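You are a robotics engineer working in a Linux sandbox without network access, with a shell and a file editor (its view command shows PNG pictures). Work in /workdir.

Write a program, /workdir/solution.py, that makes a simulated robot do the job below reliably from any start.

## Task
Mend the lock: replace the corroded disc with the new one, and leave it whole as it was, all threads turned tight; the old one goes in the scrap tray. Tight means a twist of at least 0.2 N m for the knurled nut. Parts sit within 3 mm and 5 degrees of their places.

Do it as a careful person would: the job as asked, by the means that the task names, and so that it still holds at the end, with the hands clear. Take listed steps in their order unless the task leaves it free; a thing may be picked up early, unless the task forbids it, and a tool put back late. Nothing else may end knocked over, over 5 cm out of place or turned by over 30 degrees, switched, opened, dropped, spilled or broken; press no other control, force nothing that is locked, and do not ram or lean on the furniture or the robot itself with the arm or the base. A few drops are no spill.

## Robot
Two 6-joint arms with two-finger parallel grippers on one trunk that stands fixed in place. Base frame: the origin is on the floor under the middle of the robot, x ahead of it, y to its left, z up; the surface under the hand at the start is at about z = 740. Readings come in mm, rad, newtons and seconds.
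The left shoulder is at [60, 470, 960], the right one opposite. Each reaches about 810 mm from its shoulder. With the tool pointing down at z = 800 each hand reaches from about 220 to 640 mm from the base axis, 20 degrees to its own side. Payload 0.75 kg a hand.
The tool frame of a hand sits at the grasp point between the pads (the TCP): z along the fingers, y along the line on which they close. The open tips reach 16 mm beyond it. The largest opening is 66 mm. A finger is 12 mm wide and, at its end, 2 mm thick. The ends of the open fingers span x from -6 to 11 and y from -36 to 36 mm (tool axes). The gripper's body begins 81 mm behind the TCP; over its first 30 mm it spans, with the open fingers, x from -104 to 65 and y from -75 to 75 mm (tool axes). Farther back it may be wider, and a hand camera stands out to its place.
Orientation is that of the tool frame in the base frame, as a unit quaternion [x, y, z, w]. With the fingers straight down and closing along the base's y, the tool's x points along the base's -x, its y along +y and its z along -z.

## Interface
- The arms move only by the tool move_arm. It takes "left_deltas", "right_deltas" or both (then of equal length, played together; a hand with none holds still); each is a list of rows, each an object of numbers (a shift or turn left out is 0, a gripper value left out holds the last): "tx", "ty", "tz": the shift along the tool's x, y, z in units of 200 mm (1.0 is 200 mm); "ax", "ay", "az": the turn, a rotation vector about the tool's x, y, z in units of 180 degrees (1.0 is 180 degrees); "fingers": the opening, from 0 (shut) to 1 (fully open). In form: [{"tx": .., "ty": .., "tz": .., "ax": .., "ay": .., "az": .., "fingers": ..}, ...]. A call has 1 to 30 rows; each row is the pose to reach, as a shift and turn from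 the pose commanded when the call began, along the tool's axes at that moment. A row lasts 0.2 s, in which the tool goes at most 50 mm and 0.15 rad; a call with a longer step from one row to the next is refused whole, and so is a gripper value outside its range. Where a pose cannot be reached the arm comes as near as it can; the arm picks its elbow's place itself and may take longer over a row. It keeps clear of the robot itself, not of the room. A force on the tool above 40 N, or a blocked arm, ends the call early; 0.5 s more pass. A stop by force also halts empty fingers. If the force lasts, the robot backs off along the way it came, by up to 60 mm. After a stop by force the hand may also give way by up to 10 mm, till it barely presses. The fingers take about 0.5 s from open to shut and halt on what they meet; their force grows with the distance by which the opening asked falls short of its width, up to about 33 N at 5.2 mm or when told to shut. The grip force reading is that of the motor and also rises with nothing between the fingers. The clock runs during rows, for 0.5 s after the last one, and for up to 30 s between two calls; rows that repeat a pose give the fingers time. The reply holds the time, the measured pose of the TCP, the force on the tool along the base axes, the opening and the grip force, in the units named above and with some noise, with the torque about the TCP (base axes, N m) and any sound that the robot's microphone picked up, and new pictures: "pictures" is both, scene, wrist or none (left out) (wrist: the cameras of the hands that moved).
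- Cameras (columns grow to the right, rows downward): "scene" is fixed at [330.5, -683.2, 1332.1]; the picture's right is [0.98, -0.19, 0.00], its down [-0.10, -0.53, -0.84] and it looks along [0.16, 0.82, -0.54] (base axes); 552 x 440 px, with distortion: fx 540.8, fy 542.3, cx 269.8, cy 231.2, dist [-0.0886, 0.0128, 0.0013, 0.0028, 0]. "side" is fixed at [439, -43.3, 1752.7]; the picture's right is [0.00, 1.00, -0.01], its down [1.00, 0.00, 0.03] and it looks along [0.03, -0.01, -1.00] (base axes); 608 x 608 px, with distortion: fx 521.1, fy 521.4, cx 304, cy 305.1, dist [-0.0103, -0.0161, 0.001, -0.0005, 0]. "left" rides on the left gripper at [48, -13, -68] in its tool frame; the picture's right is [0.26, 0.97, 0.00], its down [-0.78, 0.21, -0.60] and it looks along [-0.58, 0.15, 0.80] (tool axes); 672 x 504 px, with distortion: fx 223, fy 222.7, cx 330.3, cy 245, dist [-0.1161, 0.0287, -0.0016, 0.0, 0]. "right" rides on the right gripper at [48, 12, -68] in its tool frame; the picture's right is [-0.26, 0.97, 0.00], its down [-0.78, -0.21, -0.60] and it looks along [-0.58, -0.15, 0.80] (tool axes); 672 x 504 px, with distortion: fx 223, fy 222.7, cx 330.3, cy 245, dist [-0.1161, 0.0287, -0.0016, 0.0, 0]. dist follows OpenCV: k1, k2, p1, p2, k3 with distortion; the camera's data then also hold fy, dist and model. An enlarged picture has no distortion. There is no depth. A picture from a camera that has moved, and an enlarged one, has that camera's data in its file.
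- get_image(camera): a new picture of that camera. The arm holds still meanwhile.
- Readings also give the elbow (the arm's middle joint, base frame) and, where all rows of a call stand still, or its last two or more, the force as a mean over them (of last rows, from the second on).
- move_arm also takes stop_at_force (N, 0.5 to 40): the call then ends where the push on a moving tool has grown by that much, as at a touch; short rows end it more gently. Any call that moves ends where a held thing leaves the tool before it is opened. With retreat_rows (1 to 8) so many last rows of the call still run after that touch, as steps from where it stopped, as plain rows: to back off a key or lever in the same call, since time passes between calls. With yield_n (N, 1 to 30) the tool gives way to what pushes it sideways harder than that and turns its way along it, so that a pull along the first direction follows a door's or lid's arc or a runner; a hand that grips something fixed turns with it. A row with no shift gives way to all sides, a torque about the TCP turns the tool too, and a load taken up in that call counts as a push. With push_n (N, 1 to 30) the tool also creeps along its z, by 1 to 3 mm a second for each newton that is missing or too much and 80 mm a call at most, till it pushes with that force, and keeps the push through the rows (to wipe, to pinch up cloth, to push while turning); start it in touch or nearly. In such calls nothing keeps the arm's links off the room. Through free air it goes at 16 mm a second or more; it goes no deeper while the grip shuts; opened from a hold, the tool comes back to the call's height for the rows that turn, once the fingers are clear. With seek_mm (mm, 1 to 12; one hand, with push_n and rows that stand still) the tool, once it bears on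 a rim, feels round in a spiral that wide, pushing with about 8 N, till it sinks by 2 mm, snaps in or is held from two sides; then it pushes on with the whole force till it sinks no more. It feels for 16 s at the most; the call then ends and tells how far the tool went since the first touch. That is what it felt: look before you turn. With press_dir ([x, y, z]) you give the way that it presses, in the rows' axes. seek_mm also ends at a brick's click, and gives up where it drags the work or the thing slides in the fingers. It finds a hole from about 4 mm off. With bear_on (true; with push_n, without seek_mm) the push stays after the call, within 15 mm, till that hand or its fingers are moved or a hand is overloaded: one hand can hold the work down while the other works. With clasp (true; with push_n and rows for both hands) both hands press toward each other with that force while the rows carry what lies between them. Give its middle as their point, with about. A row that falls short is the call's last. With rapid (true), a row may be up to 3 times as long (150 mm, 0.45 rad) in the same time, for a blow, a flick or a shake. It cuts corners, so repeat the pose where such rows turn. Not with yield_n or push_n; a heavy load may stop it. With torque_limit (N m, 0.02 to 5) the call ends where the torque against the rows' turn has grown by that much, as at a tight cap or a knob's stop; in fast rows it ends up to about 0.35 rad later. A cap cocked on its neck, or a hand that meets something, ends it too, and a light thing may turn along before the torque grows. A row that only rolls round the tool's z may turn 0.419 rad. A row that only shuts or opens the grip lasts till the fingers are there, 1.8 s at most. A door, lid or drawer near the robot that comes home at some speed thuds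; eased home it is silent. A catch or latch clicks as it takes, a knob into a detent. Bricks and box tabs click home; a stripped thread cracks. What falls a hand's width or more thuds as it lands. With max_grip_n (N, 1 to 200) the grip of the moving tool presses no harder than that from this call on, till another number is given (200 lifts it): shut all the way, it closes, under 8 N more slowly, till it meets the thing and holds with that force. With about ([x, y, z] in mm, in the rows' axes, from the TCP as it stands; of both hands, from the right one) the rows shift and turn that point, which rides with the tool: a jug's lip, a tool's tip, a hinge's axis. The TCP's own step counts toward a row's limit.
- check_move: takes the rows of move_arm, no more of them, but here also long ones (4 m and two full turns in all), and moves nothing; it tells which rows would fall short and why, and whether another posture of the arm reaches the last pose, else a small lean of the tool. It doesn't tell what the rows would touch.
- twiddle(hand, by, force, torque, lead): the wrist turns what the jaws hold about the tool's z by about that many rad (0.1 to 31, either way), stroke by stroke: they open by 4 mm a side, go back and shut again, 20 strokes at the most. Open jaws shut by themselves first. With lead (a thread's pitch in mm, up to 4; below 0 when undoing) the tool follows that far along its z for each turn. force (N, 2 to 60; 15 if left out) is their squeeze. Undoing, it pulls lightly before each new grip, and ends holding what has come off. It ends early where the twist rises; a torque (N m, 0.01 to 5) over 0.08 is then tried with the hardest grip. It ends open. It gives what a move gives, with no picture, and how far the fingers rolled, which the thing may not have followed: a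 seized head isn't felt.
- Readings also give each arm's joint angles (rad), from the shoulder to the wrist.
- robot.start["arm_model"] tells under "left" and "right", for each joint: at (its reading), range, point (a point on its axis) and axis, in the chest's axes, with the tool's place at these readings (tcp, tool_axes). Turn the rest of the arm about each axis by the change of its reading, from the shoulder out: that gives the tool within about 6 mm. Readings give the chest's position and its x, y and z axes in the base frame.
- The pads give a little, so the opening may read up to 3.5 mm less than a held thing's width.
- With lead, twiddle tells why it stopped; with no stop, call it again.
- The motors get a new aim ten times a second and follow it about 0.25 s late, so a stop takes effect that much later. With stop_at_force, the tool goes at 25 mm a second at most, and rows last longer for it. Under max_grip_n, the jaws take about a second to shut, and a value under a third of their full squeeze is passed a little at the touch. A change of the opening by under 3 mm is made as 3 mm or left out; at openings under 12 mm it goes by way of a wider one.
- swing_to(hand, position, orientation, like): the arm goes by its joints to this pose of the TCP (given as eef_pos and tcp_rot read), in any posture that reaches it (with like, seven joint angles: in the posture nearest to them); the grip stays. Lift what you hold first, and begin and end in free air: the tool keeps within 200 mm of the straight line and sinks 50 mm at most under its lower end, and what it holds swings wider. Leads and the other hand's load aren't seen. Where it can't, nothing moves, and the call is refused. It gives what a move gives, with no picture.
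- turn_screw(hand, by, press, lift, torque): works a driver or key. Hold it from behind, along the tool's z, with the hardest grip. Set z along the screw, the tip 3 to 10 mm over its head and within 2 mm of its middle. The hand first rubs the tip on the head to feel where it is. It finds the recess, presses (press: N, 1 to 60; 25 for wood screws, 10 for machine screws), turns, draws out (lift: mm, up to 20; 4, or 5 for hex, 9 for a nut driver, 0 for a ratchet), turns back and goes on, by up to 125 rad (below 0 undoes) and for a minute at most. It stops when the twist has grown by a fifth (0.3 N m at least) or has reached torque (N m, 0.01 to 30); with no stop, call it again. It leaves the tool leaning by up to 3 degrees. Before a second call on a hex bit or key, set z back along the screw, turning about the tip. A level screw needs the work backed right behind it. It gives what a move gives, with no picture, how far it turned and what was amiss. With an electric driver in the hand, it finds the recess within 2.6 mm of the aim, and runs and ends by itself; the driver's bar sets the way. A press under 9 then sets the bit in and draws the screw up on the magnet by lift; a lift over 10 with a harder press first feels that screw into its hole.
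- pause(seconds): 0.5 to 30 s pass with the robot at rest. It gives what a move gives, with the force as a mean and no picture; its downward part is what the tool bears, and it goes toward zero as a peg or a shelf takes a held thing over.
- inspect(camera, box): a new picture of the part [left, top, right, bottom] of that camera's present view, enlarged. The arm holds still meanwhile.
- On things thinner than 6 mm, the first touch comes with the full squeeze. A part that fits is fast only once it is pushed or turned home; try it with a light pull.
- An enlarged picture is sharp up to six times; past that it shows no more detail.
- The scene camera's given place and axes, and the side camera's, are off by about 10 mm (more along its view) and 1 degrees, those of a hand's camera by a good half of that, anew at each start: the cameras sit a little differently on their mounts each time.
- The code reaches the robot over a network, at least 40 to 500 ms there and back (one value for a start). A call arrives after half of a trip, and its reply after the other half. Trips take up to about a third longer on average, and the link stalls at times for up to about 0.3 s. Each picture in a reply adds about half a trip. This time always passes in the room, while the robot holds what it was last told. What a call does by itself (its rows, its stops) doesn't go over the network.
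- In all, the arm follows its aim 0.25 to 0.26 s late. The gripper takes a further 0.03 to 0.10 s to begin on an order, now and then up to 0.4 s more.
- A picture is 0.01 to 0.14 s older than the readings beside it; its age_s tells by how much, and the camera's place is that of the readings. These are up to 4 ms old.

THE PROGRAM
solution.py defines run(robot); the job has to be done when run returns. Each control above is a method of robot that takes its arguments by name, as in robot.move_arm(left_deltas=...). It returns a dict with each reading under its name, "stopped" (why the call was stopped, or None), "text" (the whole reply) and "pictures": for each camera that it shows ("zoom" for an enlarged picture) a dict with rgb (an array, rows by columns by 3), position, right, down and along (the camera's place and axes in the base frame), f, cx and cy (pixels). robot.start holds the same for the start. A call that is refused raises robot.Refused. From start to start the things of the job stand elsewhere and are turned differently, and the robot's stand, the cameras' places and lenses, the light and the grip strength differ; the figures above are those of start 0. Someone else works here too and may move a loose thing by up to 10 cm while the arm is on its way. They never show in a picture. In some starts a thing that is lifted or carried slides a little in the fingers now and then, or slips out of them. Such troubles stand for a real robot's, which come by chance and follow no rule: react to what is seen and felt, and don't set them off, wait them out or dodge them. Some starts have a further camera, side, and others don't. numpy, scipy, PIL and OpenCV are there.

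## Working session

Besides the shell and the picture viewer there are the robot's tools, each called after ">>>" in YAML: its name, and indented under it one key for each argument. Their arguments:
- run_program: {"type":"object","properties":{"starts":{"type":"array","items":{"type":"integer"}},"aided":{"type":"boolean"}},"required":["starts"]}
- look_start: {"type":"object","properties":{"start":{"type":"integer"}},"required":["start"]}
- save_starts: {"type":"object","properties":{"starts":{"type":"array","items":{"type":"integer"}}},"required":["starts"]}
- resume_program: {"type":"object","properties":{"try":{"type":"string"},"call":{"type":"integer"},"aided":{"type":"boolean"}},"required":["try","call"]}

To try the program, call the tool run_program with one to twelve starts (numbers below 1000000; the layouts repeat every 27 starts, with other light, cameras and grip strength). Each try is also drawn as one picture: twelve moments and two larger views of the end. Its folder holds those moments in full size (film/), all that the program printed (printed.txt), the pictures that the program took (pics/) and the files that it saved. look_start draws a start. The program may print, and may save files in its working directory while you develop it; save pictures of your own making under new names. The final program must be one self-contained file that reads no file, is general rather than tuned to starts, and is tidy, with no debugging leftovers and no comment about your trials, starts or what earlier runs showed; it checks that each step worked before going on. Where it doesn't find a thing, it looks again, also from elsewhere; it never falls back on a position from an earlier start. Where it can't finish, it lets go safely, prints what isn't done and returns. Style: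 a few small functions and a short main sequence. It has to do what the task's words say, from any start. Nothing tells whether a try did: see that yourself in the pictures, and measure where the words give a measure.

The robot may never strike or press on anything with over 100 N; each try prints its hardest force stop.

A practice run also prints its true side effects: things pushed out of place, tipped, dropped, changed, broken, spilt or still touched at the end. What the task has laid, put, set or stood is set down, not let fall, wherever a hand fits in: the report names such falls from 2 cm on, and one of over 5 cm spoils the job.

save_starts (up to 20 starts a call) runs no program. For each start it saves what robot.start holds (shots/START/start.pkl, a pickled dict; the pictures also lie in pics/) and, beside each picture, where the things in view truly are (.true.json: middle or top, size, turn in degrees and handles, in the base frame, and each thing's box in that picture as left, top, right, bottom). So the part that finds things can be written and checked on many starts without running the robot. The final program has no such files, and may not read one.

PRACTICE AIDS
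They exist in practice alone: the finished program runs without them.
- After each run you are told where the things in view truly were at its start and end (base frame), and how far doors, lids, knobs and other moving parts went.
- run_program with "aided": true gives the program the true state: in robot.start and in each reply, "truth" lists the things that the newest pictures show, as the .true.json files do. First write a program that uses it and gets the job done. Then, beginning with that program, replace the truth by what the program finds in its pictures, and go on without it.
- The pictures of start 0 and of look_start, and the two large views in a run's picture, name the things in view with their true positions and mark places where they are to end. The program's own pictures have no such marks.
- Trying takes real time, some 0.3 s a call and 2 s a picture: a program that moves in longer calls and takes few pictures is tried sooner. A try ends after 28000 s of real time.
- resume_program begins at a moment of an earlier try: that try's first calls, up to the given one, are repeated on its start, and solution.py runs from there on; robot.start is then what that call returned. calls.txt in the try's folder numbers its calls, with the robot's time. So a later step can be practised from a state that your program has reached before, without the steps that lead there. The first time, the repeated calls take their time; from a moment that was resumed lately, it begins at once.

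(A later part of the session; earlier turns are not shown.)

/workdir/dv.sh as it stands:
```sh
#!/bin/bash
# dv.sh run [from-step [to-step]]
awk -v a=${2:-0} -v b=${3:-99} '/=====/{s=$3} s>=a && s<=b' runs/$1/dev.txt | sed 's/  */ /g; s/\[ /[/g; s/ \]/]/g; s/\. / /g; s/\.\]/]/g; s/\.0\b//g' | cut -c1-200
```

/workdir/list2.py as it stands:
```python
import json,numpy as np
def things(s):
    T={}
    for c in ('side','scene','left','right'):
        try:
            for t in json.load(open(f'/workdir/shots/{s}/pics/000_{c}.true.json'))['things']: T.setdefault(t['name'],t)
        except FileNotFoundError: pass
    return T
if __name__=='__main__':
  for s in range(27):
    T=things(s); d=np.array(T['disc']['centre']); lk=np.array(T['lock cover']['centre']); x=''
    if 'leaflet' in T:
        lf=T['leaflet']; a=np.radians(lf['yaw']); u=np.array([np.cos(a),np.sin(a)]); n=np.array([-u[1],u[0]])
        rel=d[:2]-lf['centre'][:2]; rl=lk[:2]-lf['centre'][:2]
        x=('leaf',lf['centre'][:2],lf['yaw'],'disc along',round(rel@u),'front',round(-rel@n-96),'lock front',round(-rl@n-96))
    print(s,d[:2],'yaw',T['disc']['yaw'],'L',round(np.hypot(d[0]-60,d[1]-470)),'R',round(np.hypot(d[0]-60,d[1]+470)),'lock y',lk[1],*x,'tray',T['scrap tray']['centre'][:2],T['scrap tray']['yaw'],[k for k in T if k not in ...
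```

```bash
cd /workdir; cat src/parts.py src/chart.py src/chain.py src/dev2.py tr.py
```

```text
# Colours against the table's own, as logarithms: red over green, green over blue, and green.
TINTS = {"table": (0, 0, 0), "shade": (0.04, 0.1, -0.45), "paper": (-0.03, -0.14, 0.07), "wood": (0.22, 0.3, -0.6),
         "orange": (0.43, 0.78, -0.4), "brass": (0.26, 0.89, -0.71), "green": (-0.65, 0.07, -0.45),
         "red": (1.05, -0.04, -1.14), "grey": (0.03, -0.06, -0.55), "black": (0.02, -0.12, -1.26)}


@dataclass(eq=False)
class Kind:
    """A sort of thing. Its origin is the middle of its underside; x points to its key, a notch or a mark."""
    name: str
    colour: str
    body: list
    key: Solid = None
    hold: float = 0.0       # height of the fingertips on it
    width: float = 0.0
    opening: float = 0.0
    headings: tuple = tuple(range(-180, 180, 10))       # ways in which the hand can hold it on the lock
    catch: float = 0.0      # height over its seat at which it meets the tip of its pin
    rest: float = 0.0       # height over its seat to which it slides by itself

    @property
    def solids(self):
        return self.body + [self.key] * (self.key is not None)

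    @property
    def size(self):
        """Half its depth, half its length, and its height."""
        return np.vstack([solid.corners for solid in self.body]).max(0)

    @property
    def oblong(self):
        return self.size[1] > 1.2 * self.size[0]

    def bulk(self, margin=0.0):
        """A plain solid round it."""
        depth, length, height = self.size + margin
        return Solid(block(depth, length, -margin, height) if self.oblong
                     else drum((depth, -margin), (depth, height), count=16))


def face(corners, cue, spacing=1.0):
    """A flat mark, hole or face on a part, which hides nothing."""
    return Solid([(x, y, z - k) for x, y, z in corners for k in (0, 0.01)], cue, spacing, opaque=False)


def slot(inner, outer, half, height):
    return [(x, y, height) for x in (inner, outer) for y in (-half, half)]


def disc(name, colour, cue):
    body = [Solid(drum((15, 0), (15, 9)), cue, 1.5), Solid(drum((7, 9), (7, 12))),
            face(drum((15, 9.02)), ANY, 1.5), face(drum((3.5, 12.02), count=20), ANY)]
    return Kind(name, colour, body, face(slot(9.5, 14.8, 2.5, 9.05), ANY, 0.6), hold=2.5, width=30, opening=38,
                headings=tuple(range(-30, 31, 10)), catch=27)


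DISC, NEW_DISC = disc("disc", "brass", ANY), disc("new disc", "brass", WARM)
OLD_DISC = disc("corroded disc", "green", COOL)
KNOB = Kind("knob", "orange", [Solid(drum((12.62, 0), (12.62, 10.5), (12.23, 14.8), (11.76, 16.42)), WARM, 1.5)],
            face(slot(3.0, 11.0, 0.94, 16.9), COOL, 0.6), hold=4.5, width=25, opening=40, catch=9, rest=1.3)
NUT = Kind("nut", "grey", [Solid(drum((14, 4), (14, 14)), ANY, 2.5), face(drum((13.9, 14.05)), ANY, 1.5),
                           face(drum((3.25, 14.05), count=20), DARK)], hold=6, width=28, opening=42, catch=11, rest=6)
COVER = Kind("cover", "black", [Solid(block(26.75, 104.1, 0, 17.5), DULL, 3)], hold=4, width=54, opening=66,
             headings=(-90, 90), catch=12.5)
TRAY = Kind("scrap tray", "red", [Solid(block(45, 60, 0, 22))])
TRAY_FLOOR = 4.0

# The lock's own frame lies on the table under the middle of the cover; y runs from the nut to the knobs.
DISC_SEAT, COVER_SEAT, NUT_SEAT, KNOB_SEAT = 33.0, 32.0, 50.0, 51.0
WOOD = Solid(block(41.2, 124.8, 0, 27.5, (28.4, 0.9)), WARM, 3)
SHUT = Solid(block(26.75, 104.1, 29, 49.5), DULL, 3)
PLATE = Solid(block(26.7, 104, 29, 32.3), COOL, 3)
FENCE = Solid([(x, y, z) for x in (19.2, 23) for y in (-60.5, 88.4) for z in (32, 35.1)], DARK, 3)
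PIN = [Solid(drum((3, 33), (3, 58.5), (2, 60), count=16)), face(drum((2, 60.1), count=16), ANY, 0.7)]
TABS = Solid(block(12, 148, 0, 8))


def shifted(solids, offset):
    return [Solid(solid.corners + offset, solid.cue, solid.spacing, solid.opaque) for solid in solids]


def matcher(view, solids, others, numerals=None):
    """What a fit goes by: the outline of these solids and, given their height, the cover's numerals."""
    def match(seen, reach):
        matches = edge_matches(view, seen, outline(solids, seen, others), reach)
        if numerals is None:
            return matches
        above = [solid for solid in solids if solid.corners[:, 2].max() > numerals + 1]
        return np.vstack([matches, numeral_matches(view, seen, numerals, [(above, seen), *others], 1.5 * reach)])
    return match


def keyed(view, seen, kind, others):
    """The part turned about its axis to where its notch or mark shows, and how clearly it does."""
    edges = kind.key.outline(inverse(seen)[:3, 3])
    turned, merits = [seen @ upright((0, 0, 0), yaw) for yaw in np.radians(np.arange(0, 360, 2))], []
    for option in turned:
        spots, normals = across(view, option, edges)
        width = 0.6 * view.focal[0] / option[2, 3]
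        inner, outer = view.sample(spots - width * normals), view.sample(spots + width * normals)
        clear = np.minimum(np.linalg.norm(inner - outer, axis=1) / 25, 1) * agreement(inner, outer, edges[:, 6:])
        merits.append(np.mean(clear * (edges[:, 0] < edges[:, 0].max() - 0.1)))
    merits = np.array(merits) * ~hidden(np.array([carried(option, edges[:, :3].mean(0)) for option in turned]), others)
    return turned[merits.argmax()], merits.max()


def fit_part(view, start, kind, others, reach, tilt):
    """A part's pose in the camera's frame, from a start that is right to within reach (mm).

    Also gives the share of its outline that was found, and how clearly its key shows.
    """
    middle, scale = (0, 0, kind.size[2] / 2), view.focal[0] / start[2, 3]
    shifts = lattice((reach, reach, min(reach, 6)), max(0.6, reach / 12))
    seen, _ = best_shift(view, start, outline(kind.body, start, others), shifts, max(3, 0.8 * scale))
    match = matcher(view, kind.body, others, 18 if kind is COVER else None)
    leeway = [4, 4, 4, tilt, tilt, 0.05 if kind is COVER else 1e-3]
    seen, share = fit(view, seen, match, leeway, (14, 9, 6, 4, 3), middle)
    if kind.key is None or share < 0.3:
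        return seen, share, 1.0
    seen, clear = keyed(view, seen, kind, others)
    leeway = [1, 1, 1, tilt / 3, tilt / 3, 0.1]
    return fit(view, seen, matcher(view, kind.solids, others), leeway, (4, 3, 3), middle)[0], share, clear


CELL = 2.0
CELLS = np.stack(np.meshgrid(np.arange(120, 760, CELL), np.arange(-600, 600, CELL), indexing="ij"), -1)
UNSEEN = -1
BARE = ("table", "shade")


def colour_number(name):
    return list(TINTS).index(name)


def chart(view, eye, others, height):
    """The name of the colour, by number, that a picture shows in each cell of a level plane."""
    points = carried(inverse(eye), np.dstack([CELLS, np.full(CELLS.shape[:2], height)]))
    spots = view.pixels(points)
    shown = view.shows(spots, 4) & (spots[..., 1] < 0.7 * view.size[1]) & (points[..., 2] > 20)
    shown[shown] = ~hidden(points[shown], others)
    colours = np.log(view.sample(spots, view.rgb)[shown] + 8.0)
    lit = colours[:, 1] >= np.percentile(colours[:, 1], 30)
    tints = (colours - np.median(colours[lit], axis=0)) @ np.array([[1, 0, 0], [-1, 1, 1], [0, -1, 0]])
    apart = np.linalg.norm((tints[:, None] - np.array(list(TINTS.values()))) / (0.1, 0.14, 0.35), axis=2)
    names = np.full(shown.shape, UNSEEN)
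    names[shown] = apart.argmin(1)
    return names


def votes(charts, *colours):
    """For each cell: 1 where the charts show one of these colours, -1 where another, 0 where none shows it."""
    charts = np.array(charts)
    seen = (charts != UNSEEN).sum(0)
    alike = np.isin(charts, [colour_number(name) for name in colours]).sum(0)
    return ((2 * alike - seen) / np.maximum(seen, 1)).astype(np.float32)


def footprint(kind, yaw, margin):
    """The cells that a thing covers, with a margin, round the middle of a square."""
    half = int(np.linalg.norm(kind.size[:2]) / CELL) + 25
    corners = (kind.body[0].corners @ turn(UP * yaw).T)[:, 1::-1] / CELL + half
    outside = np.ones((2 * half + 1,) * 2, np.uint8)
    cv2.fillConvexPoly(outside, cv2.convexHull(corners.round().astype(np.int32)), 0)
    return (cv2.distanceTransform(outside, cv2.DIST_L2, 5) * CELL <= margin).astype(np.float32)


def likeness(names, kind, ground):
    """For each cell: how well a thing of this kind there, lying on this ground, explains a chart; and its yaw."""
    alike, bare = votes([names], kind.colour), votes([names], *ground)
    yaws = np.radians(np.arange(-90, 90, 4)) if kind.oblong else np.zeros(1)
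    merits = []
    for yaw in yaws:
        inside, ring = footprint(kind, yaw, 0), footprint(kind, yaw, 16) - footprint(kind, yaw, 6)
        merits.append(0.7 * cv2.filter2D(alike, -1, inside / inside.sum(), borderType=cv2.BORDER_CONSTANT)
                      + 0.3 * cv2.filter2D(bare, -1, ring / ring.sum(), borderType=cv2.BORDER_CONSTANT))
    return np.max(merits, 0), yaws[np.argmax(merits, 0)]


def distances(place):
    return np.linalg.norm(CELLS - place[:2, 3], axis=2)


def knob_rows(names, table):
    """Poses that the lock could have, by three orange knobs in a row on this chart."""
    orange = np.isin(names, [colour_number("orange"), colour_number("brass")]).astype(np.uint8)
    _, _, stats, middles = cv2.connectedComponentsWithStats(orange)
    knobs = middles[(stats[:, 4] * CELL ** 2 > 200) & (stats[:, 4] * CELL ** 2 < 1300), ::-1] * CELL + CELLS[0, 0]
    for first, middle, last in itertools.permutations(knobs, 3):
        along = first - last
        if np.linalg.norm(first + last - 2 * middle) < 12 and abs(np.linalg.norm(along) - np.ptp(SPINDLES)) < 12:
            yield upright((*middle, table), np.arctan2(-along[0], along[1])) @ pose((0, -SPINDLES[1], 0))


def levelled(points, places):
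    """The upright pose that best carries these points onto those places."""
    a, b = points - points.mean(0), places - places.mean(0)
    yaw = np.arctan2(np.cross(a, b)[:, 2].sum(), (a * b)[:, :2].sum())
    return upright(places.mean(0) - turn(UP * yaw) @ points.mean(0), yaw)


class Chain:
    """The six moving joints of one arm."""
    MOVING = [0, 1, 3, 4, 5, 6]

    def __init__(self, model, chest):
        self.rest = np.array(model["at"])[self.MOVING]
        self.range = np.array(model["range"])[self.MOVING]
        self.points = carried(chest, np.array(model["point"])[self.MOVING])
        self.axes = unit(np.array(model["axis"])[self.MOVING]) @ chest[:3, :3].T
        self.tool = chest @ pose(model["tcp"], Rotation.from_matrix(np.array(model["tool_axes"]).T).as_matrix())

    def frames(self, joints):
        links = [np.eye(4)]
        for point, axes in zip(self.points, turn(self.axes * (joints - self.rest)[:, None])):
            links.append(links[-1] @ pose(point - axes @ point, axes))
        return links

    def pose(self, joints):
        return self.frames(joints)[-1] @ self.tool

    def slopes(self, joints):
        """The tool's shift and turn for a turn of each joint, and the tool's pose."""
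        links = self.frames(joints)
        tool = links[-1] @ self.tool
        axes = np.array([link[:3, :3] @ axis for link, axis in zip(links, self.axes)])
        points = np.array([carried(link, point) for link, point in zip(links, self.points)])
        return np.vstack([np.cross(axes, tool[:3, 3] - points).T, axes.T]), tool

    def solve(self, goal, near):
        """Joint angles for a pose of the tool, or None where it is out of reach."""
        joints = np.array(near, float)
        for _ in range(40):
            slopes, tool = self.slopes(joints)
            step = np.linalg.lstsq(slopes, gap(tool, goal), rcond=1e-9)[0]
            size = np.abs(step).max()
            joints = np.clip(joints + step * min(1.0, 0.25 / (size + 1e-12)), *self.range.T)
            if size < 1e-6:
                return joints
        return None


def leaning(place, heading, lean):
    """Tool pose with the fingers down, their tips swung out toward the heading."""
    return pose(place, turn(UP * heading) @ turn([0, -lean, 0]) @ np.diag([-1.0, 1.0, -1.0]))


def short_steps(chain, start, aims, spin):
    """The same way through these joint aims, in steps that fit in a row."""
    for aim in aims:
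        step = gap(chain.pose(start), chain.pose(aim))
        count = int(max(np.linalg.norm(step[:3]) / 44, np.linalg.norm(step[3:]) / spin)) + 1
        yield from np.linspace(start, aim, count + 1)[1:]
        start = aim


import pickle, time
np.set_printoptions(precision=1, suppress=True, linewidth=200)
RECORD=[]; COUNT={'calls':0,'draw':0,'t0':time.time()}; RESUME=None
class Counting:
    def __init__(s,robot): s.r=robot; s.start=robot.start; s.Refused=robot.Refused; s.last=robot.start; s.truth=None
    def __getattr__(s,name):
        def call(**kw):
            COUNT['calls']+=1; s.last=getattr(s.r,name)(**kw)
            if s.last.get('truth'): s.truth=s.last['truth']
            return s.last
        return call
OUT=open('dev.txt','w')
def SAY(*a): print(f"[{COUNT['calls']}]",*a,file=OUT,flush=True)
def LOG(h,kind,x):
    e=dict(call=COUNT['calls'],kind=kind,side=h.side,aim=h.aim.copy(),joints=h.joints.copy(),read=h.read.copy(),now=h.now,lead=h.lead.copy(),mount=h.mount.copy(),opening=h.opening,force=h.force,torque=h.torque,load=h.load,part=h.part and h.part.kind.name,truth=h.robot.last.get('truth'))
    if kind=='send':
        e['time']=x['time']; heard=[l for l in x['text'].split('\n') if l.startswith('heard')]
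        if x['stopped'] or heard: SAY('!!',h.side,'t',x['time'],h.now[:3,3],'F',h.force,'w',h.opening,x['stopped'],heard)
    RECORD.append(e)
def DRAW(view,seen,m,label):
    im=view.rgb.copy()
    if len(m):
        ok=(m[:,7]>0)&(np.abs(misses(view,seen,m))<1.5)
        for p,o in zip(view.pixels(carried(seen,m[:,:3])),ok): cv2.circle(im,(int(p[0]*16),int(p[1]*16)),14,(0,255,0) if o else (255,0,0),-1,cv2.LINE_AA,4)
    cv2.putText(im,label,(5,im.shape[0]-8),0,0.5,(255,0,255),2); COUNT['draw']+=1
    cv2.imwrite(f"d{COUNT['calls']:04d}_{COUNT['draw']:03d}.jpg",im[:,:,::-1])
def NEAR(robot,name,p):
    name={'new disc':'disc','corroded disc':'disc'}.get(name,name)
    t=[t for t in (robot.last.get('truth') or []) if name in t['name'] and 'centre' in t and 'goal' not in t['name']]
    t=sorted(t,key=lambda t:np.linalg.norm(np.array(t['centre'])-p))[:1]
    return ' '.join(f"T{np.round(t['centre'],1)} z{t['foot_top_z'][0]} y{t['yaw']} t{t['tilt']}" for t in t)
def TRUTH(h): return NEAR(h.robot,h.part.kind.name,(h.now@h.load)[:3,3])
def NOTE_SIGHT(b,h,v,T,sh,match,reach):
    d=gap(h.now,b.lock@inverse(T)@h.mount); SAY('  sight',h.side[0],reach,round(sh,2),d[:3],np.degrees(d[3:])); DRAW(v,T,match(T,3),f'sight {sh:.2f}')
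def NOTE_LOAD(h,v,T,sh,cl):
    d=gap(h.now@h.load,h.eye@T); SAY('  load',h.part.kind.name,round(sh,2),round(float(cl),2),d[:3],np.degrees(d[3:]),'w',h.opening); DRAW(v,T,matcher(v,h.part.kind.solids,h.fingers())(T,3),f'load {sh:.2f}')
def NOTE_PART(h,part,v,T,sh,cl,others):
    Q=h.eye@T; d=gap(part.place,Q); SAY('  examine',part.kind.name,round(sh,2),round(float(cl),2),d[:3],np.degrees(d[3:]),'at',Q[:3,3],np.degrees(yaw_of(Q)).round(1),NEAR(h.robot,part.kind.name,Q[:3,3])); DRAW(v,T,matcher(v,part.kind.solids,others)(T,3),f'part {sh:.2f}')
KINDS={k.name:k for k in (DISC,NEW_DISC,OLD_DISC,KNOB,NUT,COVER,TRAY)}
def STATE(b):
    T=b.things(); ix=lambda L,x:None if x is None else L.index(x)
    return dict(calls=COUNT['calls'],lock=b.lock,table=b.table,bare=b.bare,busy=ix(b.hands,b.busy),old=ix(T,b.old_disc),
      things=[dict(kind=t.kind.name,offset=t.offset,fitted=t.fitted,place=t.place,error=t.error,fitting=t.fitting and (ix(b.hands,t.fitting[0]),t.fitting[1])) for t in T],
      hands=[{k:getattr(h,k) for k in ('aim','joints','read','lead','mount','opening','error','adrift')} for h in b.hands])
STATES={}
def STEP(b,count,steps):
    if RESUME and count<RESUME[1]: return True
    if RESUME and count==RESUME[1]:
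        s=pickle.load(open(f'/workdir/runs/{RESUME[0]}/states.pkl','rb'))[count]; T=b.things(); COUNT['calls']=s['calls']
        b.lock,b.table,b.bare=s['lock'],s['table'],s['bare']; b.busy=None if s['busy'] is None else b.hands[s['busy']]; b.old_disc=None if s['old'] is None else T[s['old']]
        for t,d in zip(T,s['things']):
            t.__dict__.update(d); t.kind=KINDS[d['kind']]; t.fitting=d['fitting'] and (b.hands[d['fitting'][0]],d['fitting'][1])
        for h,d in zip(b.hands,s['hands']): h.__dict__.update(d)
    STATES[count]=pickle.loads(pickle.dumps(STATE(b))); pickle.dump(STATES,open('states.pkl','wb')); pickle.dump(RECORD,open('log.pkl','wb'))
    SAY('=====',count,steps[count][0],'t',b.hands[0].robot.last.get('time'),'real',round(time.time()-COUNT['t0']))
    if count==STOP_AT: raise SystemExit
STOP_AT=None
_run=run
def run(robot):
    if RESUME: robot.start=pickle.load(open(f'/workdir/runs/{RESUME[0]}/start.pkl','rb'))
    pickle.dump(dict(robot.start),open('start.pkl','wb'))
    try: _run(Counting(robot))
    except SystemExit: pass
    finally: pickle.dump(RECORD,open('log.pkl','wb')); SAY('END real',round(time.time()-COUNT['t0']))
import sys,pickle,numpy as np
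np.set_printoptions(precision=1,suppress=True,linewidth=200)
log=pickle.load(open(f'runs/{sys.argv[1]}/log.pkl','rb')); a,b=int(sys.argv[2]),int(sys.argv[3]); q=None
for e in log:
    if a<=e['call']<=b and e['kind']=='send':
        print(e['call'],e['side'][0],'now',e['now'][:3,3],'dq',None if q is None else np.round((e['joints']-q)*1e3).astype(int),'lead',np.round((e['aim']-e['joints'])*1e3).astype(int),'F',e['force'],'w',e['opening'],'B',np.round(e['lead'][:,:5].T*1e3).astype(int).tolist())
    if e['kind']=='send': q=e['joints']
```

```bash
cd /workdir; ls runs; ls runs/022_start200 | head -30; ./dv.sh 022_start200 0 5 | head -120
```

```text
003_start0
004_start0
005_start0
006_start0
007_start0
007_start4
008_start0
009_start0
010_start0
011_start0
012_start0
013_start1
013_start14
013_start17
013_start19
013_start22
013_start24
013_start5
013_start7
014_start0
014_start1
014_start2
014_start3
014_start4
014_start5
014_start6
014_start7
015_start0
016_start0
017_start0
018_start0
019_start0
020_start100
020_start101
020_start102
020_start103
020_start104
020_start105
020_start106
020_start107
020_start108
020_start109
020_start110
020_start111
021_start112
021_start113
021_start114
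021_start115
021_start116
021_start117
021_start118
021_start119
021_start120
021_start121
021_start123
021_start124
022_start200
022_start201
calls.txt
d0002_001.jpg
d0004_002.jpg
d0019_003.jpg
d0021_004.jpg
d0022_005.jpg
d0024_006.jpg
d0026_007.jpg
d0028_008.jpg
d0032_009.jpg
d0035_010.jpg
d0046_011.jpg
d0048_012.jpg
d0049_013.jpg
d0051_014.jpg
d0055_015.jpg
d0058_016.jpg
d0070_017.jpg
d0072_018.jpg
d0073_019.jpg
d0075_020.jpg
d0077_021.jpg
d0079_022.jpg
d0082_023.jpg
d0085_024.jpg
d0096_025.jpg
d0098_026.jpg
d0099_027.jpg
d0101_028.jpg
d0159_029.jpg
[0] ===== 0 ready the hands t 0 real 0
[4] ===== 1 find the lock, the tray and the new disc t None real 5
[7] lock in view left 0.91
[13] lock in view right 0.55
[14] lock in view right 0.91
[16] pick out new disc 0.8 [422 -190] was None
[16] pick out scrap tray 0.96 [430 292] was None
[16] lock [467.7 23.3 738.5] 0.7463922447082261 disc [422 -190 738.5] tray [430 292 738.5]
[16] ===== 2 take off knob 1 t None real 24
[16] grasp knob left 0.1 -39 0.1
[19] sight l 12 0.76 [0.7 -1.4 -1] [0 1.2 -0.6]
[21] sight l 0 0.78 [-0.3 0.2 -0.9] [0.1 0.4 -0.1]
[22] examine knob 0.97 0.88 [-0.1 -0.1 1] [0.3 1.1 -0.1] at [466.7 95.1 790.5] 0.7 T[467 95 799] z791 y-90 t0
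[24] sight l 0 0.74 [-1.4 -0.3 1.8] [-0.5 0.3 -0.1]
[26] sight l 0 0.83 [1.7 -0.5 0.1] [0.5 0.5 0.3]
[28] sight l 0 0.69 [-1.9 0.7 0] [-0.6 0.2 -0.5]
[28] landed [-4 2.9 -4.4]
[30] !! left t 45.4 [462.9 97.7 824] F [-1.5 1.4 -3] w 23.6 None ['heard: pop']
[32] load knob 1 0.88 [-0.7 0.4 -0.4] [-0.6 1.4 -1.3] w 23.6
[32] park knob 1.3 [360 108 738.5] 1
[35] load knob 0.87 0.88 [-0.2 0 0.3] [0.3 0.6 0.6] w 23.6
[39] set down knob [1.5 -3.3 1.6] [-5.6 4.7 4.5]
[43] ===== 3 take off knob 2 t 62.2 real 69
[43] grasp knob left 0.3 -49 0.15
[46] sight l 12 0.8 [2.6 -0.7 -1.1] [0.7 -1.2 0.6]
[48] sight l 0 0.73 [-0.8 -0.1 0] [-0.1 0.2 -0.2]
[49] examine knob 0.97 0.88 [0.4 -0.4 1] [0.2 0.9 -0.4] at [467.8 48.9 790.5] 0.3 T[467 49 799] z791 y-90 t0
[51] sight l 0 0.79 [-1.2 0.1 0.7] [-0.6 -0.2 -0.3]
[51] landed [-1.2 0.7 -1.3]
[53] !! left t 75.7 [466.6 49.7 822.6] F [-1.4 0.4 -3.2] w 23.9 None ['heard: pop']
[55] load knob 0.92 0.87 [-0.6 0.3 -0.9] [-0.8 0.7 -1.2] w 23.9
[55] park knob 1.4 [360 24 738.5] 1
[58] load knob 0.92 0.88 [0.1 0.1 0.2] [0.2 -0.6 0.7] w 23.9
[63] set down knob [1.2 -1 0.2] [0.7 0.9 12.5]
[67] ===== 4 take off knob 3 t 93.7 real 109
[67] grasp knob left 1.1 -49 0.3
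[70] sight l 12 0.72 [2.6 -0.8 -0.6] [0.7 0.4 0.4]
[72] sight l 0 0.61 [-1.6 0.5 0.1] [-0.2 -0.7 -0.3]
[73] examine knob 0.97 0.87 [-0.1 -0 -0.4] [-0.2 0.3 -0.8] at [467.9 3.3 789.1] -0 T[467 3 799] z791 y-90 t0
[75] sight l 0 0.67 [-0.5 -0.3 0.2] [0.4 2 0.3]
[77] sight l 0 0.68 [-0.6 0.1 1] [-0.3 0.6 -0.1]
[79] sight l 0 0.67 [0.1 -0.2 0.2] [-0 0.2 0]
[79] landed [0.5 0.2 -0.8]
[81] !! left t 110.6 [468 2.8 827.3] F [-1.4 1.1 -1.6] w 23.9 None ['heard: pop']
[82] load knob 0.71 0.82 [-0.1 -0.1 0.6] [0.2 0.9 1.4] w 23.9
[82] park knob 1.6 [360 -60 738.5] -19
[85] load knob 0.95 0.85 [-0.3 0.1 0.2] [-0.3 2 -2.7] w 23.9
[88] set down knob [0.8 -2.5 0.8] [-2 3.7 4.7]
[92] ===== 5 take off the nut t 125.1 real 149
[92] grasp nut right 1.1 51 0.2
[96] sight r 12 0.92 [1.6 0.3 -0.3] [-0.1 -0 -1.1]
[98] sight r 0 0.91 [-0.1 -0.3 -0.1] [-0.1 0.3 -0.1]
[99] examine nut 0.78 1 [-0.6 -0.3 1.3] [-0.1 0.3 0] at [468.1 -51 789.8] 0.7 T[467 -52 797] z790 y-90 t0
[101] sight r 0 0.91 [0.1 -0.1 0] [-0 0.2 -0.3]
[101] landed [-0.4 -0.2 -1.3]
[106] stroke 1.7 [0.2 -2.5 -3.2] 25.1 -0.06 T[467 -52 797] z790 y50 t0
[110] stroke 2.1 [0.3 -2.5 -2.5] 25.1 -0.07 T[467 -51 798] z791 y-174 t0
[114] stroke 2.5 [0.6 -3.1 -3.5] 25.1 0 T[467 -52 798] z791 y-38 t0
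[118] stroke 2.8 [0.6 -2.7 -2.6] 25.1 -0.05 T[467 -51 798] z791 y96 t0
[122] stroke 3.2 [0.6 -2.9 -3.4] 25.1 -0.05 T[467 -51 799] z792 y-128 t0
[126] stroke 3.6 [0.3 -3 -3.2] 25.1 -0.04 T[467 -51 799] z792 y7 t0
[130] stroke 4 [0.5 -2.8 -2.9] 25.1 -0.03 T[467 -51 800] z793 y142 t0
[134] stroke 4.4 [0.8 -3.4 -2.7] 25.1 -0.05 T[467 -52 800] z793 y-83 t0
[138] stroke 4.8 [0.5 -3.1 -3.5] 25.1 -0.08 T[467 -52 800] z793 y52 t0
[142] stroke 5.1 [0.6 -2.8 -3.2] 25.1 -0.06 T[467 -52 801] z794 y-173 t0
[146] stroke 5.5 [0.7 -3.2 -3] 25.1 -0.03 T[467 -52 801] z794 y-38 t0
[150] stroke 5.9 [0.8 -2.9 -3.6] 25.1 -0.07 T[467 -52 801] z794 y97 t0
[154] stroke 6 [0.5 -2.8 -3] 25.1 -0.07 T[467 -51 802] z795 y-128 t0
[158] stroke 6 [0.9 -2.8 -2.7] 25.1 -0.05 T[467 -51 802] z795 y7 t0
[159] sight r 0 0.8 [0.1 0.3 2] [1.1 -0.6 0.6]
[160] load nut 0.88 1 [0.1 -2 -2.2] [-0.8 0.8 0] w 25.1
[160] off seat [0.2 -1.6 5.9] [0.3 0.2 0.6] [-7.2 -7.7 0.1] T[467 -51 802] z795 y7 t0
[161] trial lift [-0.5 -0.2 0.2] [5.4 8.3 -17.3]
[166] stroke 6 [0.4 -2.6 -3.3] 25.1 -0.05 T[467 -51 803] z796 y142 t0
[170] stroke 6 [0.7 -2.4 -1.4] 25.1 -0.02 T[467 -51 805] z798 y-83 t0
[171] sight r 0 0.77 [0.7 0.4 2] [1.2 -0.5 0.6]
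[172] load nut 0.97 1 [-0.1 -1.7 0.2] [-0.7 0.7 0] w 25.1
[172] off seat [0.6 -1.2 8.2] [0.5 0.2 0.6] [-8.2 -6.6 -0.3] T[467 -51 805] z798 y-83 t0
[173] trial lift [-0.6 -1 2.8] [1.8 1.3 -3.7]
[177] TROUBLE the nut slipped out of the right hand
[181] sight r 12 0.62 [0.7 0.1 -1.1] [0.1 -0 0.2]
[183] sight r 0 0.6 [-0.2 0.3 0.3] [-0.5 -0.1 -0.2]
[184] examine nut 0.18 1 [3.6 -4.5 6.4] [0.3 -0.6 0] at [472.3 -55.2 800.9] -136.2 T[484 -51 803] z785 y-60 t90
[184] grasp nut left inf 44 0.1
[184] TROUBLE no hand gets at the nut
[186] grasp nut left inf 44 0.1
[186] TROUBLE no hand gets at the nut
[188] grasp nut left inf 44 0.1
[188] TROUBLE no hand gets at the nut
[190] grasp nut left inf 44 0.1
[190] TROUBLE no hand gets at the nut
[192] grasp nut left inf 44 0.1
[192] TROUBLE no hand gets at the nut
[197] END real 428
```

```bash
cd /workdir; python3 tr.py 022_start200 17 66 | cut -c1-150
```

```text
17 r now [ 291.3 -389.9  883.2] dq [-400 -260  834  -52 -580   32] lead [-5  0  3  2 -6 -1] F [0.4 0.6 2.7] w 66.1 B [[-4, 2], [-44, -2], [-16, 5], [-
18 l now [465.8  94.9 832.7] dq [  372   969 -1263    83   222  -403] lead [  2  -6 -14   1   2  -3] F [-6.6  5.7 -0.4] w 39.9 B [[-1, 3], [-42, 1], [
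20 l now [466.7  95.7 817.6] dq [  4   0  51 -18 -68  17] lead [  3 -48  10  -5 -15   7] F [ 6.3 -4.8 -0.9] w 39.9 B [[-1, 2], [-44, -4], [-17, 4], [-
23 l now [466.2  96.  792. ] dq [  2  34  25  -6 -60   2] lead [  3 -12  14  -3 -19   9] F [ 1.5 -1.7  1.2] w 39.9 B [[-1, 3], [-47, -4], [-17, 8], [-
25 l now [467.9  92.5 794.9] dq [  3   0  -3  -8 -17  15] lead [  2 -24 -17  -6  -3   4] F [-3.9  2.1  0.3] w 39.9 B [[-1, 3], [-47, -9], [-17, 11], [
27 l now [464.6  97.4 790.6] dq [  2 -12  37  -9 -15  -8] lead [  0 -51   5   1  -9  -3] F [ 5.2 -5.7 -1. ] w 39.9 B [[-1, 2], [-47, -9], [-17, 11], [
29 l now [462.5  98.6 790.7] dq [ 0 -2  3  0 -1  0] lead [  0 -49   1   1  -8  -3] F [ 2.2 -2.9 -1.5] w 23.6 B [[-1, 2], [-49, -9], [-17, 7], [-1, 2],
30 l now [462.9  97.7 824. ] dq [  0 -47 -31   2  77  -2] lead [  0 -50 -11   0   1  -2] F [-1.5  1.4 -3. ] w 23.6 B [[-1, 2], [-49, -9], [-17, 7], [-
31 l now [462.9  97.7 835.6] dq [  0 -15 -13   0  28   0] lead [  0 -48 -15   0   3  -2] F [-1.   0.7 -3.3] w 23.6 B [[-1, 2], [-49, -9], [-17, 7], [-
33 l now [356.7 110.7 836.8] dq [ 152 -268  476  -53 -214  212] lead [  4 -43   5  -5  -7   3] F [ 4.2 -4.5 -0.8] w 23.6 B [[-1, 2], [-49, -9], [-17, 
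36 l now [355.7 111.3 747.8] dq [   4  173   52  -26 -224   20] lead [  2  -7   7  -4 -13  -1] F [ 1.4 -1.   2.4] w 23.6 B [[-1, 3], [-46, -7], [-17, 
37 l now [356.  111.3 744. ] dq [  1   8   1  -7 -12   3] lead [ -2  -6   6   2 -13 -10] F [ 0.8 -1.6  1. ] w 23.6 B [[-1, 2], [-46, -7], [-17, 7], [-
38 l now [356.4 109.6 740.8] dq [ -1   7   0   6 -16  -6] lead [-3 -5 -5  1 -6 -3] F [-1.3  0.9  2.4] w 23.6 B [[-1, 2], [-46, -7], [-17, 7], [-4, 2],
39 l now [358.2 107.7 740.3] dq [-2  4 -5  5 -6 -8] lead [ -1   0 -13 -10  -9  10] F [-5.6  4.7  4.5] w 23.6 B [[-1, 2], [-46, -7], [-17, 7], [-4, 2],
40 l now [360.1 105.5 740.5] dq [ 1  4 -8 -3 -2  3] lead [ -1  -8  -6  -1 -11  -2] F [-3.4  3.3  1.8] w 23.6 B [[-1, 2], [-46, -7], [-17, 7], [-4, 2],
41 l now [361.3 104.1 740.6] dq [ 0  0  0 -3 -9  5] lead [-2 -8 -6  2 -2 -7] F [-1.8  1.4  0.6] w 39.5 B [[-1, 2], [-46, -7], [-17, 7], [-4, 2], [-11,
42 l now [362.4 101.7 772.8] dq [  0 -68  -9  12  69 -13] lead [ -1 -44 -12  -2   4   1] F [-0.5  1.  -2.4] w 39.5 B [[-1, 2], [-46, -7], [-17, 7], [-
43 l now [363.2 102.5 768.3] dq [ -1   8   5  -4 -16   0] lead [ 1 -2  3 -1 -9  2] F [ 1.3 -1.   1.7] w 39.5 B [[-1, 2], [-46, -7], [-17, 7], [-4, 2],
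44 l now [363.8 100.4 837.4] dq [   2 -128  -50   13  175  -15] lead [ -1 -45  -7   2  -4  -6] F [-0.7  0.8 -3. ] w 39.5 B [[-1, 2], [-46, -4], [-17, 
45 l now [465.8  49.2 832.8] dq [ -99  360 -637   63  271 -306] lead [ -3   0 -31   5  15  -8] F [-5.5  5.3 -0.2] w 39.5 B [[-1, 2], [-46, -4], [-17, 
47 l now [467.   50.1 815.3] dq [-10  19  19  29 -29 -28] lead [-2 -4 -2  6 -4 -8] F [ 0.9 -0.9  1.8] w 39.5 B [[-2, 2], [-44, -1], [-24, 1], [-2, 4],
50 l now [467.4  49.9 792.9] dq [ -2  37   6   3 -40  -4] lead [  2 -11   8  -8 -14   7] F [ 1.1 -0.2  1.9] w 39.5 B [[-2, 2], [-44, -3], [-24, -1], [
52 l now [466.3  50.1 792.1] dq [  2  -1   8  -7 -11   2] lead [  0 -10   0  -1  -3   5] F [-2.8  1.9  5.3] w 23.9 B [[-2, 2], [-44, -8], [-24, 4], [-
53 l now [466.6  49.7 822.6] dq [  0 -37 -36   0  75  -1] lead [  0 -50 -18  -6   8   6] F [-1.4  0.4 -3.2] w 23.9 B [[-2, 2], [-44, -8], [-24, 4], [-
54 l now [466.8  49.4 833.3] dq [  0 -13 -13  -1  23   1] lead [  0 -45 -27  -5  16   4] F [-0.7  0.8 -3.1] w 23.9 B [[-2, 2], [-44, -8], [-24, 4], [-
56 l now [359.7  26.  832.5] dq [ 193 -178  334  -56 -145  240] lead [  4 -45  -1  -9  -4  12] F [ 5.3 -6.9 -0.4] w 23.9 B [[-2, 2], [-44, -8], [-24, 
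59 l now [359.5  24.3 751.2] dq [  -1  140   40    4 -182   -6] lead [-4 -5  0 10 -4 -8] F [ 0.2 -1.   2.2] w 23.9 B [[-2, 3], [-45, -8], [-26, 1], [-
60 l now [359.5  23.2 748.9] dq [ -4   7  -5  16  -3 -14] lead [ -1  -6 -15  -3  -4   4] F [-3.5  4.4  1.9] w 23.9 B [[-3, 3], [-44, -6], [-26, 1], [-
61 l now [360.6  24.7 744.9] dq [  0   8   0 -11  -5   7] lead [ 5 -7  4 -9 -6 14] F [ 1.4 -0.9  2. ] w 23.9 B [[-3, 3], [-44, -6], [-26, 1], [-8, 8],
62 l now [360.   24.4 741.2] dq [ 1  7  0  0 -7  2] lead [ 4 -7  4 -8 -5 12] F [ 1.8 -0.8  1.6] w 23.9 B [[-3, 3], [-44, -6], [-26, 1], [-8, 8], [-5, 
63 l now [360.5  24.  741. ] dq [ 1  0  1 -3 -4  1] lead [ 3  0  3 -5 -8 12] F [ 0.7  0.9 12.5] w 23.9 B [[-3, 3], [-44, -6], [-26, 1], [-8, 8], [-5, 
64 l now [360.4  23.9 741.1] dq [ 2 -1  2 -6 -3  8] lead [ 1 -3 -2  0 -4  2] F [ 0.2  0.3 10.1] w 23.9 B [[-3, 3], [-44, -6], [-26, 1], [-8, 8], [-5, 
65 l now [360.1  24.2 739.4] dq [-1  4 -2  3  1 -5] lead [ 2 -7 -1 -3 -5  6] F [-1.1  1.7  5. ] w 39.5 B [[-3, 3], [-44, -6], [-26, 1], [-8, 8], [-5, 
66 l now [359.6  22.  770.6] dq [  1 -54 -16   7  72  -7] lead [  1 -48 -14   3   3  -2] F [ 0.1  0.8 -1.4] w 39.9 B [[-3, 3], [-44, -6], [-26, 1], [-
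```

```bash
cd /workdir; ./dv.sh 022_start201 5 6 | head -70; python3 tr.py 022_start200 150 177 | cut -c1-130
```

```text
[94] ===== 5 take off the nut t 152.5 real 172
[94] grasp nut right 0.7 49 0.15
[97] sight r 12 0.67 [0.3 1.3 0.1] [-0.9 -2.2 -0]
[99] sight r 0 0.88 [-0.3 -0.1 0.1] [0.4 -0.1 -0.1]
[100] examine nut 0.79 1 [-0.8 -0.4 0.9] [0 1.2 0] at [467.6 -50.1 789.2] -1.2 T[467 -52 797] z790 y-90 t0
[102] sight r 0 0.89 [-1.7 -0.8 -0.6] [0.1 0.9 -0.3]
[104] sight r 0 0.87 [0.3 0.4 0.7] [-0.2 -0.2 0.1]
[104] landed [-0.4 0.7 -1.4]
[109] stroke 1.3 [0.2 -0.4 -0.3] 25.1 -0.08 T[467 -51 797] z790 y50 t0
[113] stroke 1.7 [0.2 -0.2 0.5] 25.1 -0.06 T[467 -51 798] z791 y-173 t0
[117] stroke 2.1 [-0.1 0.2 0.4] 25.1 -0.05 T[467 -51 798] z791 y-38 t0
[121] stroke 2.5 [-0.2 0.3 0.1] 25.1 -0.02 T[467 -51 798] z791 y97 t0
[125] stroke 2.8 [0 -0.1 0.5] 25.1 -0.06 T[467 -51 799] z792 y-128 t0
[129] stroke 3.2 [-0.2 0 0.5] 25.1 -0.06 T[467 -51 799] z792 y7 t0
[133] stroke 3.6 [-0.3 -0.1 0.1] 25.1 -0.06 T[467 -51 800] z793 y142 t0
[137] stroke 4 [-0 -0.1 0.7] 25.1 -0.05 T[467 -52 800] z793 y-83 t0
[141] stroke 4.4 [-0.1 0.2 -0.2] 25.1 -0.02 T[467 -51 800] z793 y52 t0
[145] stroke 4.8 [0.4 -0.9 -0.2] 25.1 -0.03 T[467 -51 801] z794 y-174 t0
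[149] stroke 5.1 [-0 0.1 0.3] 25.1 -0.04 T[467 -51 801] z794 y-38 t0
[153] stroke 5.5 [-0.3 0.2 0.6] 25.1 -0.04 T[467 -51 801] z794 y97 t0
[157] stroke 5.9 [0.2 -0.6 0.4] 25.1 -0.04 T[467 -51 802] z795 y-128 t0
[161] stroke 6 [0.2 -0.6 0] 25.1 -0.04 T[467 -52 802] z795 y6 t0
[165] stroke 6 [-0.3 0.3 -0.1] 25.1 -0.03 T[467 -51 803] z796 y142 t0
[166] sight r 0 0.85 [-0 0.2 -0.9] [0.5 -1.4 0.4]
[167] load nut 0.95 1 [-0.1 -0.7 -0.4] [0.3 2.1 0] w 25.1
[167] off seat [-0 -0.5 4.7] [0.8 0.7 0.4] [-6.2 -6.1 0.2] T[467 -51 803] z796 y142 t0
[171] stroke 5.1 [-0.1 -0.6 -0] 25.1 0 T[467 -52 803] z796 y-83 t0
[175] stroke 5.5 [-0.1 -0.5 1] 25.1 -0.04 T[467 -52 803] z796 y53 t3
[179] stroke 5.9 [-0.9 0.6 0.6] 25.1 -0.01 T[467 -52 804] z796 y-174 t2
[183] stroke 6 [-0.7 0.1 0.5] 25.1 -0.01 T[467 -52 804] z796 y-37 t3
[187] stroke 6 [-0.7 0.1 0.7] 25.1 -0.03 T[467 -52 803] z796 y97 t2
[188] sight r 0 0.84 [0.1 0 -1] [0.4 -1.4 0.4]
[189] load nut 0.96 1 [-0.3 -0.9 0.6] [-0.3 0.2 -0] w 25.1
[189] off seat [-0 -0.8 5.6] [0.1 -1.2 0.4] [-6.5 -5.3 -0.5] T[467 -52 803] z796 y97 t2
[190] trial lift [-1.4 -1.7 4] [-0.6 -0.2 -2.2]
[195] stroke 6 [0.4 0 1.3] 25.1 0 T[467 -51 803] z796 y-128 t2
[199] stroke 6 [-0.6 -0 0.1] 25.1 -0.01 T[467 -52 803] z795 y8 t3
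[203] stroke 6 [0 -0.6 -0.1] 25.1 -0.03 T[467 -52 803] z796 y142 t2
[204] sight r 0 0.86 [-0 0.2 -0.9] [0.5 -1.3 0.6]
[205] load nut 0.97 1 [0 -0.8 0.3] [-0.6 0.2 -0] w 25.1
[205] off seat [0.1 -0.6 5.4] [-0.2 -1.1 0.6] [-6.2 -4.6 -0.7] T[467 -52 803] z796 y142 t2
[206] trial lift [-1.7 -1.2 3.9] [-1.4 -1.5 -2.3]
[211] stroke 5.8 [7.8 -13.2 -0.5] 18.9 0.04 T[467 -52 803] z796 y123 t0
[215] stroke 6 [-0.8 -0.2 0.6] 26.2 0.01 T[467 -52 804] z796 y-93 t3
[219] stroke 6 [0 -1 0.2] 25.1 0.01 T[467 -52 803] z796 y52 t3
[223] stroke 6 [-0.6 0.4 1] 25.1 -0.04 T[467 -52 803] z796 y-172 t2
[224] sight r 0 0.88 [-0.1 -0.3 -1.3] [0.6 -1.5 0.3]
[225] load nut 0.95 1 [-0.1 -0.8 0.8] [-0.7 -0 -0] w 25.1
[225] off seat [-0 -1.1 5.5] [-0.1 -1.5 0.2] [-7.1 -5.9 -0.1] T[467 -52 803] z796 y-172 t2
[226] trial lift [-1.3 -1.1 5.7] [-0.5 -0.6 -3.4]
[228] load nut 0.25 1 [2.3 -4.7 -3] [0.8 -0.3 -0] w 24.8
[228] load nut 0.24 1 [1.5 -3.3 -6.9] [1.6 0.6 -0.1] w 24.8
[228] TROUBLE the nut does not lie in the fingers as it should
[229] park nut 1.6 [396 -156 738.3] -1
[232] load nut 0.28 1 [-3.4 -3.9 -4.4] [-0.3 -1.7 -0] w 24.8
[232] load nut 0.34 1 [-1.3 -2.5 -6.9] [0.9 1.2 0] w 24.8
[232] TROUBLE the nut does not lie in the fingers as it should
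[233] park nut 0 [396 -156 738.3] -1
[236] load nut 0.35 1 [-1.4 -2.9 -6.6] [-0.2 1 -0] w 24.8
[236] load nut 0.35 1 [-1.4 -2.7 -6.8] [0.3 1.1 -0] w 24.8
[236] TROUBLE the nut does not lie in the fingers as it should
[237] park nut 0 [396 -156 738.3] -1
[240] load nut 0.34 1 [-1.3 -2.5 -6.9] [1.1 1.1 -0] w 24.8
[240] load nut 0.34 1 [-1.3 -2.5 -6.9] [1 1.2 -0] w 24.8
[240] TROUBLE the nut does not lie in the fingers as it should
[241] park nut 0 [396 -156 738.3] -1
[244] load nut 0.34 1 [-1.5 -2.9 -6.6] [-0.3 1 0] w 24.8
[244] load nut 0.36 1 [-1.4 -2.6 -6.8] [0.6 1.1 -0] w 24.8
[244] TROUBLE the nut does not lie in the fingers as it should
[245] park nut 0 [396 -156 738.3] -1
150 r now [469.5 -53.6 796.4] dq [ -133     0    -1   398     1 -2639] lead [  0 -14 -15   4   3  -6] F [-8.  -7.8  0.1] w 25.1 B 
151 r now [469.9 -52.9 796.6] dq [-1  0 -1  3 -2 -6] lead [  0 -14 -13   1   5   0] F [0.3 0.  0.4] w 42.2 B [[-4, 3], [-46, -10],
152 r now [468.9 -50.7 800.7] dq [ 134   -3    4 -405    4 2646] lead [  2 -11  -7   1  -1   2] F [-6.6 -7.4  0.1] w 42.2 B [[-4, 
153 r now [469.  -49.8 800.8] dq [ 1 -1  2  0 -5  4] lead [  1 -10  -9   1   3  -2] F [-4.4 -6.6  0.2] w 25.1 B [[-5, 3], [-46, -1
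154 r now [469.2 -53.5 797.4] dq [ -133     2    -4   402     4 -2638] lead [ -1 -12 -15   6   2 -12] F [-8.1 -8.1 -0.2] w 25.1 B 
155 r now [469.6 -52.7 797.6] dq [  0   0  -1   2  -2 -10] lead [ -1 -13 -13   4   4  -2] F [-1.  -0.6  0.9] w 42.2 B [[-5, 3], [-
156 r now [468.5 -50.4 800.8] dq [ 131   -1    3 -396    4 2634] lead [  3 -12  -5  -4  -3  10] F [-6.4 -6.7  0.2] w 42.2 B [[-5, 
157 r now [468.7 -49.6 800.7] dq [ 0  2 -4  1  0  2] lead [  3 -14  -1  -5  -4   8] F [-3.8 -3.5  1.2] w 25.1 B [[-5, 3], [-46, -1
158 r now [469.6 -53.5 797.8] dq [ -131    -1     1   391    -1 -2623] lead [ -1 -13 -11   7  -1 -13] F [-7.2 -7.7  0.1] w 25.1 B 
161 r now [469.1 -53.7 798. ] dq [ 1  1 -3 -1  6  4] lead [ -2 -59 -13   1  14   7] F [  5.4   8.3 -17.3] w 25.1 B [[-5, 3], [-46,
162 r now [469.5 -53.7 797.8] dq [-1  0  2  1 -3  3] lead [ -5 -46   5   4 -10  -8] F [ 5.8  5.  -2. ] w 25.1 B [[-5, 3], [-46, -1
163 r now [470.1 -53.8 798. ] dq [-1  0  0  1 -1 -6] lead [ -4 -46   5   3  -8  -2] F [ 4.8  5.1 -1.5] w 42.2 B [[-5, 3], [-46, -1
164 r now [468.8 -51.4 800. ] dq [ 132   -3   10 -397   -4 2627] lead [  3 -11  -9   0  -1   8] F [-6.5 -7.1  0.9] w 42.2 B [[-5, 
165 r now [469.4 -49.7 800.2] dq [ 1  2 -5  1 -3  5] lead [  2 -13  -4  -1   2   3] F [ 0.  -0.9  2. ] w 25.1 B [[-5, 3], [-46, -1
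166 r now [469.1 -53.3 797. ] dq [ -132     4    -9   400    10 -2641] lead [ -1 -16  -8   4  -5  -5] F [-6.9 -7.5 -0.6] w 25.1 B 
167 r now [470.1 -52.6 797.2] dq [ 0  1 -3 -1 -3  0] lead [ -1 -18  -5   5  -2  -5] F [0.6 1.2 1.6] w 42.2 B [[-5, 3], [-46, -11],
168 r now [469.1 -50.3 800.5] dq [ 131    0    1 -396    6 2636] lead [  4 -17   5  -3 -11   8] F [-6.  -8.2  0.2] w 42.2 B [[-5, 
169 r now [469.  -49.6 800.5] dq [ 2  2 -3 -2  1  4] lead [  2 -19   7  -2 -12   4] F [-3.8 -4.3  1.3] w 25.1 B [[-4, 3], [-46, -1
170 r now [469.4 -53.2 799.1] dq [ -132   -13    19   397   -17 -2636] lead [ -1  -9 -16   5   5  -9] F [-8.2 -6.6 -0.3] w 25.1 B 
173 r now [468.8 -54.1 801.9] dq [-1 -3 -4  0 13  8] lead [ -1 -55  -6  -1   4   3] F [ 1.8  1.3 -3.7] w 25.1 B [[-4, 3], [-46, -1
174 r now [471.1 -53.1 802.3] dq [  0   0  -1  -3 -10  -5] lead [  3 -12   9   3 -10  -4] F [0.8 2.1 2. ] w 25.1 B [[-4, 3], [-46,
175 r now [470.7 -53.2 801.5] dq [ 0 -1  4  0 -4  0] lead [  2 -11   5   3  -7  -4] F [1.1 1.9 0.8] w 42.2 B [[-4, 3], [-46, -15],
176 r now [468.2 -51.  800.5] dq [ 132    7    2 -394    5 2630] lead [  3 -12  -6  -3  -3   7] F [-5.  -7.4  0.6] w 42.2 B [[-4, 
177 r now [467.7 -50.2 800.7] dq [ 2 -1  2 -1 -3  5] lead [  1 -11  -7  -2  -1   2] F [-3.2 -4.2  0.3] w 0.0 B [[-4, 3], [-46, -13
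```

```bash
cd /workdir; ls runs/022_start200/pics | head; sed -n 17,30p runs/022_start200/calls.txt | cut -c1-200; cat dev.py | head -40; cat an11.py | head -40
```

```text
000_left.json
000_left.png
000_right.json
000_right.png
000_scene.json
000_scene.png
000_side.json
000_side.png
002_zoom.json
002_zoom.png
17 28.6 s move_arm
18 32.3 s move_arm
19 32.4 s inspect
20 34.3 s move_arm
21 34.5 s inspect
22 35.0 s inspect
23 37.2 s move_arm
24 37.4 s inspect
25 39.0 s move_arm
26 39.1 s inspect
27 40.6 s move_arm
28 40.8 s inspect
29 42.7 s move_arm
30 45.4 s move_arm
import json,pickle,sys,glob
import numpy as np,cv2
np.set_printoptions(precision=2, suppress=True, linewidth=170)
def load(f):
    d=json.load(open(f[:-4]+'.json')); d['rgb']=cv2.imread(f)[:,:,::-1].copy(); return d
def use(*names):
    g=sys._getframe(1).f_globals
    for n in names: exec(compile(open(f'/workdir/src/{n}.py').read(),n,'exec'),g)
def dots(im,uv,c,r=1):
    for p in np.asarray(uv).reshape(-1,2):
        if np.isfinite(p).all() and np.abs(p).max()<5000: cv2.circle(im,(int(p[0]*16),int(p[1]*16)),int(r*16),c,-1,cv2.LINE_AA,4)
def sheet(fn,ims,n=3,w=560,labels=None):
    out=[]
    for k,im in enumerate(ims):
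        h=int(w*0.76); s=min(w/im.shape[1],h/im.shape[0]); im=cv2.resize(im,None,fx=s,fy=s,interpolation=cv2.INTER_AREA if s<1 else cv2.INTER_CUBIC)
        c=np.zeros((h,w,3),np.uint8); c[:im.shape[0],:im.shape[1]]=im[:h,:w]
        if labels: cv2.putText(c,str(labels[k]),(5,18),0,0.55,(255,0,255),2)
        out.append(c)
    while len(out)%n: out.append(np.zeros_like(out[0]))
    cv2.imwrite(fn,np.vstack([np.hstack(out[i:i+n]) for i in range(0,len(out),n)])[:,:,::-1])
from dev import *
use('geo','edges','chain','marks','hand','parts')
from list2 import things
import time
def LOG(*a): pass
def looks(run):
    log=pickle.load(open(f'runs/{run}/log.pkl','rb')); L=[e for e in log if e['kind']=='look']
    fs=[f for f in sorted(glob.glob(f'runs/{run}/pics/*.png')) if '/000_' not in f]; return list(zip(L[-len(fs):],fs))
def draw(v,T,S,F):
    m=edge_matches(v,T,outline(S,T,F),3); im=v.rgb.copy(); ok=(m[:,7]>0)&(np.abs(misses(v,T,m))<1.5); uv=v.pixels(carried(T,m[:,:3])); dots(im,uv[ok],(0,255,0),1.3); dots(im,uv[~ok],(255,0,0),1.3); return im
if __name__=='__main__':
  ims=[]
  for s in (1,5,7,14,17,19,22,24):
    e,f=looks(f'013_start{s}')[-1]; v=View(load(f)); d=things(s)['disc']; eye=e['now']@inverse(e['mount']); F=fingers_in_view(e['mount'],e['opening'])
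    t=time.time(); T,sh,cl=fit_part(v,inverse(eye)@pose([*d['centre'][:2],740]),NEW_DISC,F,14,0.06); P=eye@T
    print(s,round(sh,2),round(cl,2),P[:3,3]-[*d['centre'][:2],740],np.degrees(P[:2,2]),round((np.degrees(np.arctan2(P[1,0],P[0,0]))-90-d['yaw']+180)%360-180,1),round(time.time()-t,2))
    ims.append(draw(v,T,NEW_DISC.solids,F)[150:,150:620])
  sheet('v/a.png',ims,4,450)
```

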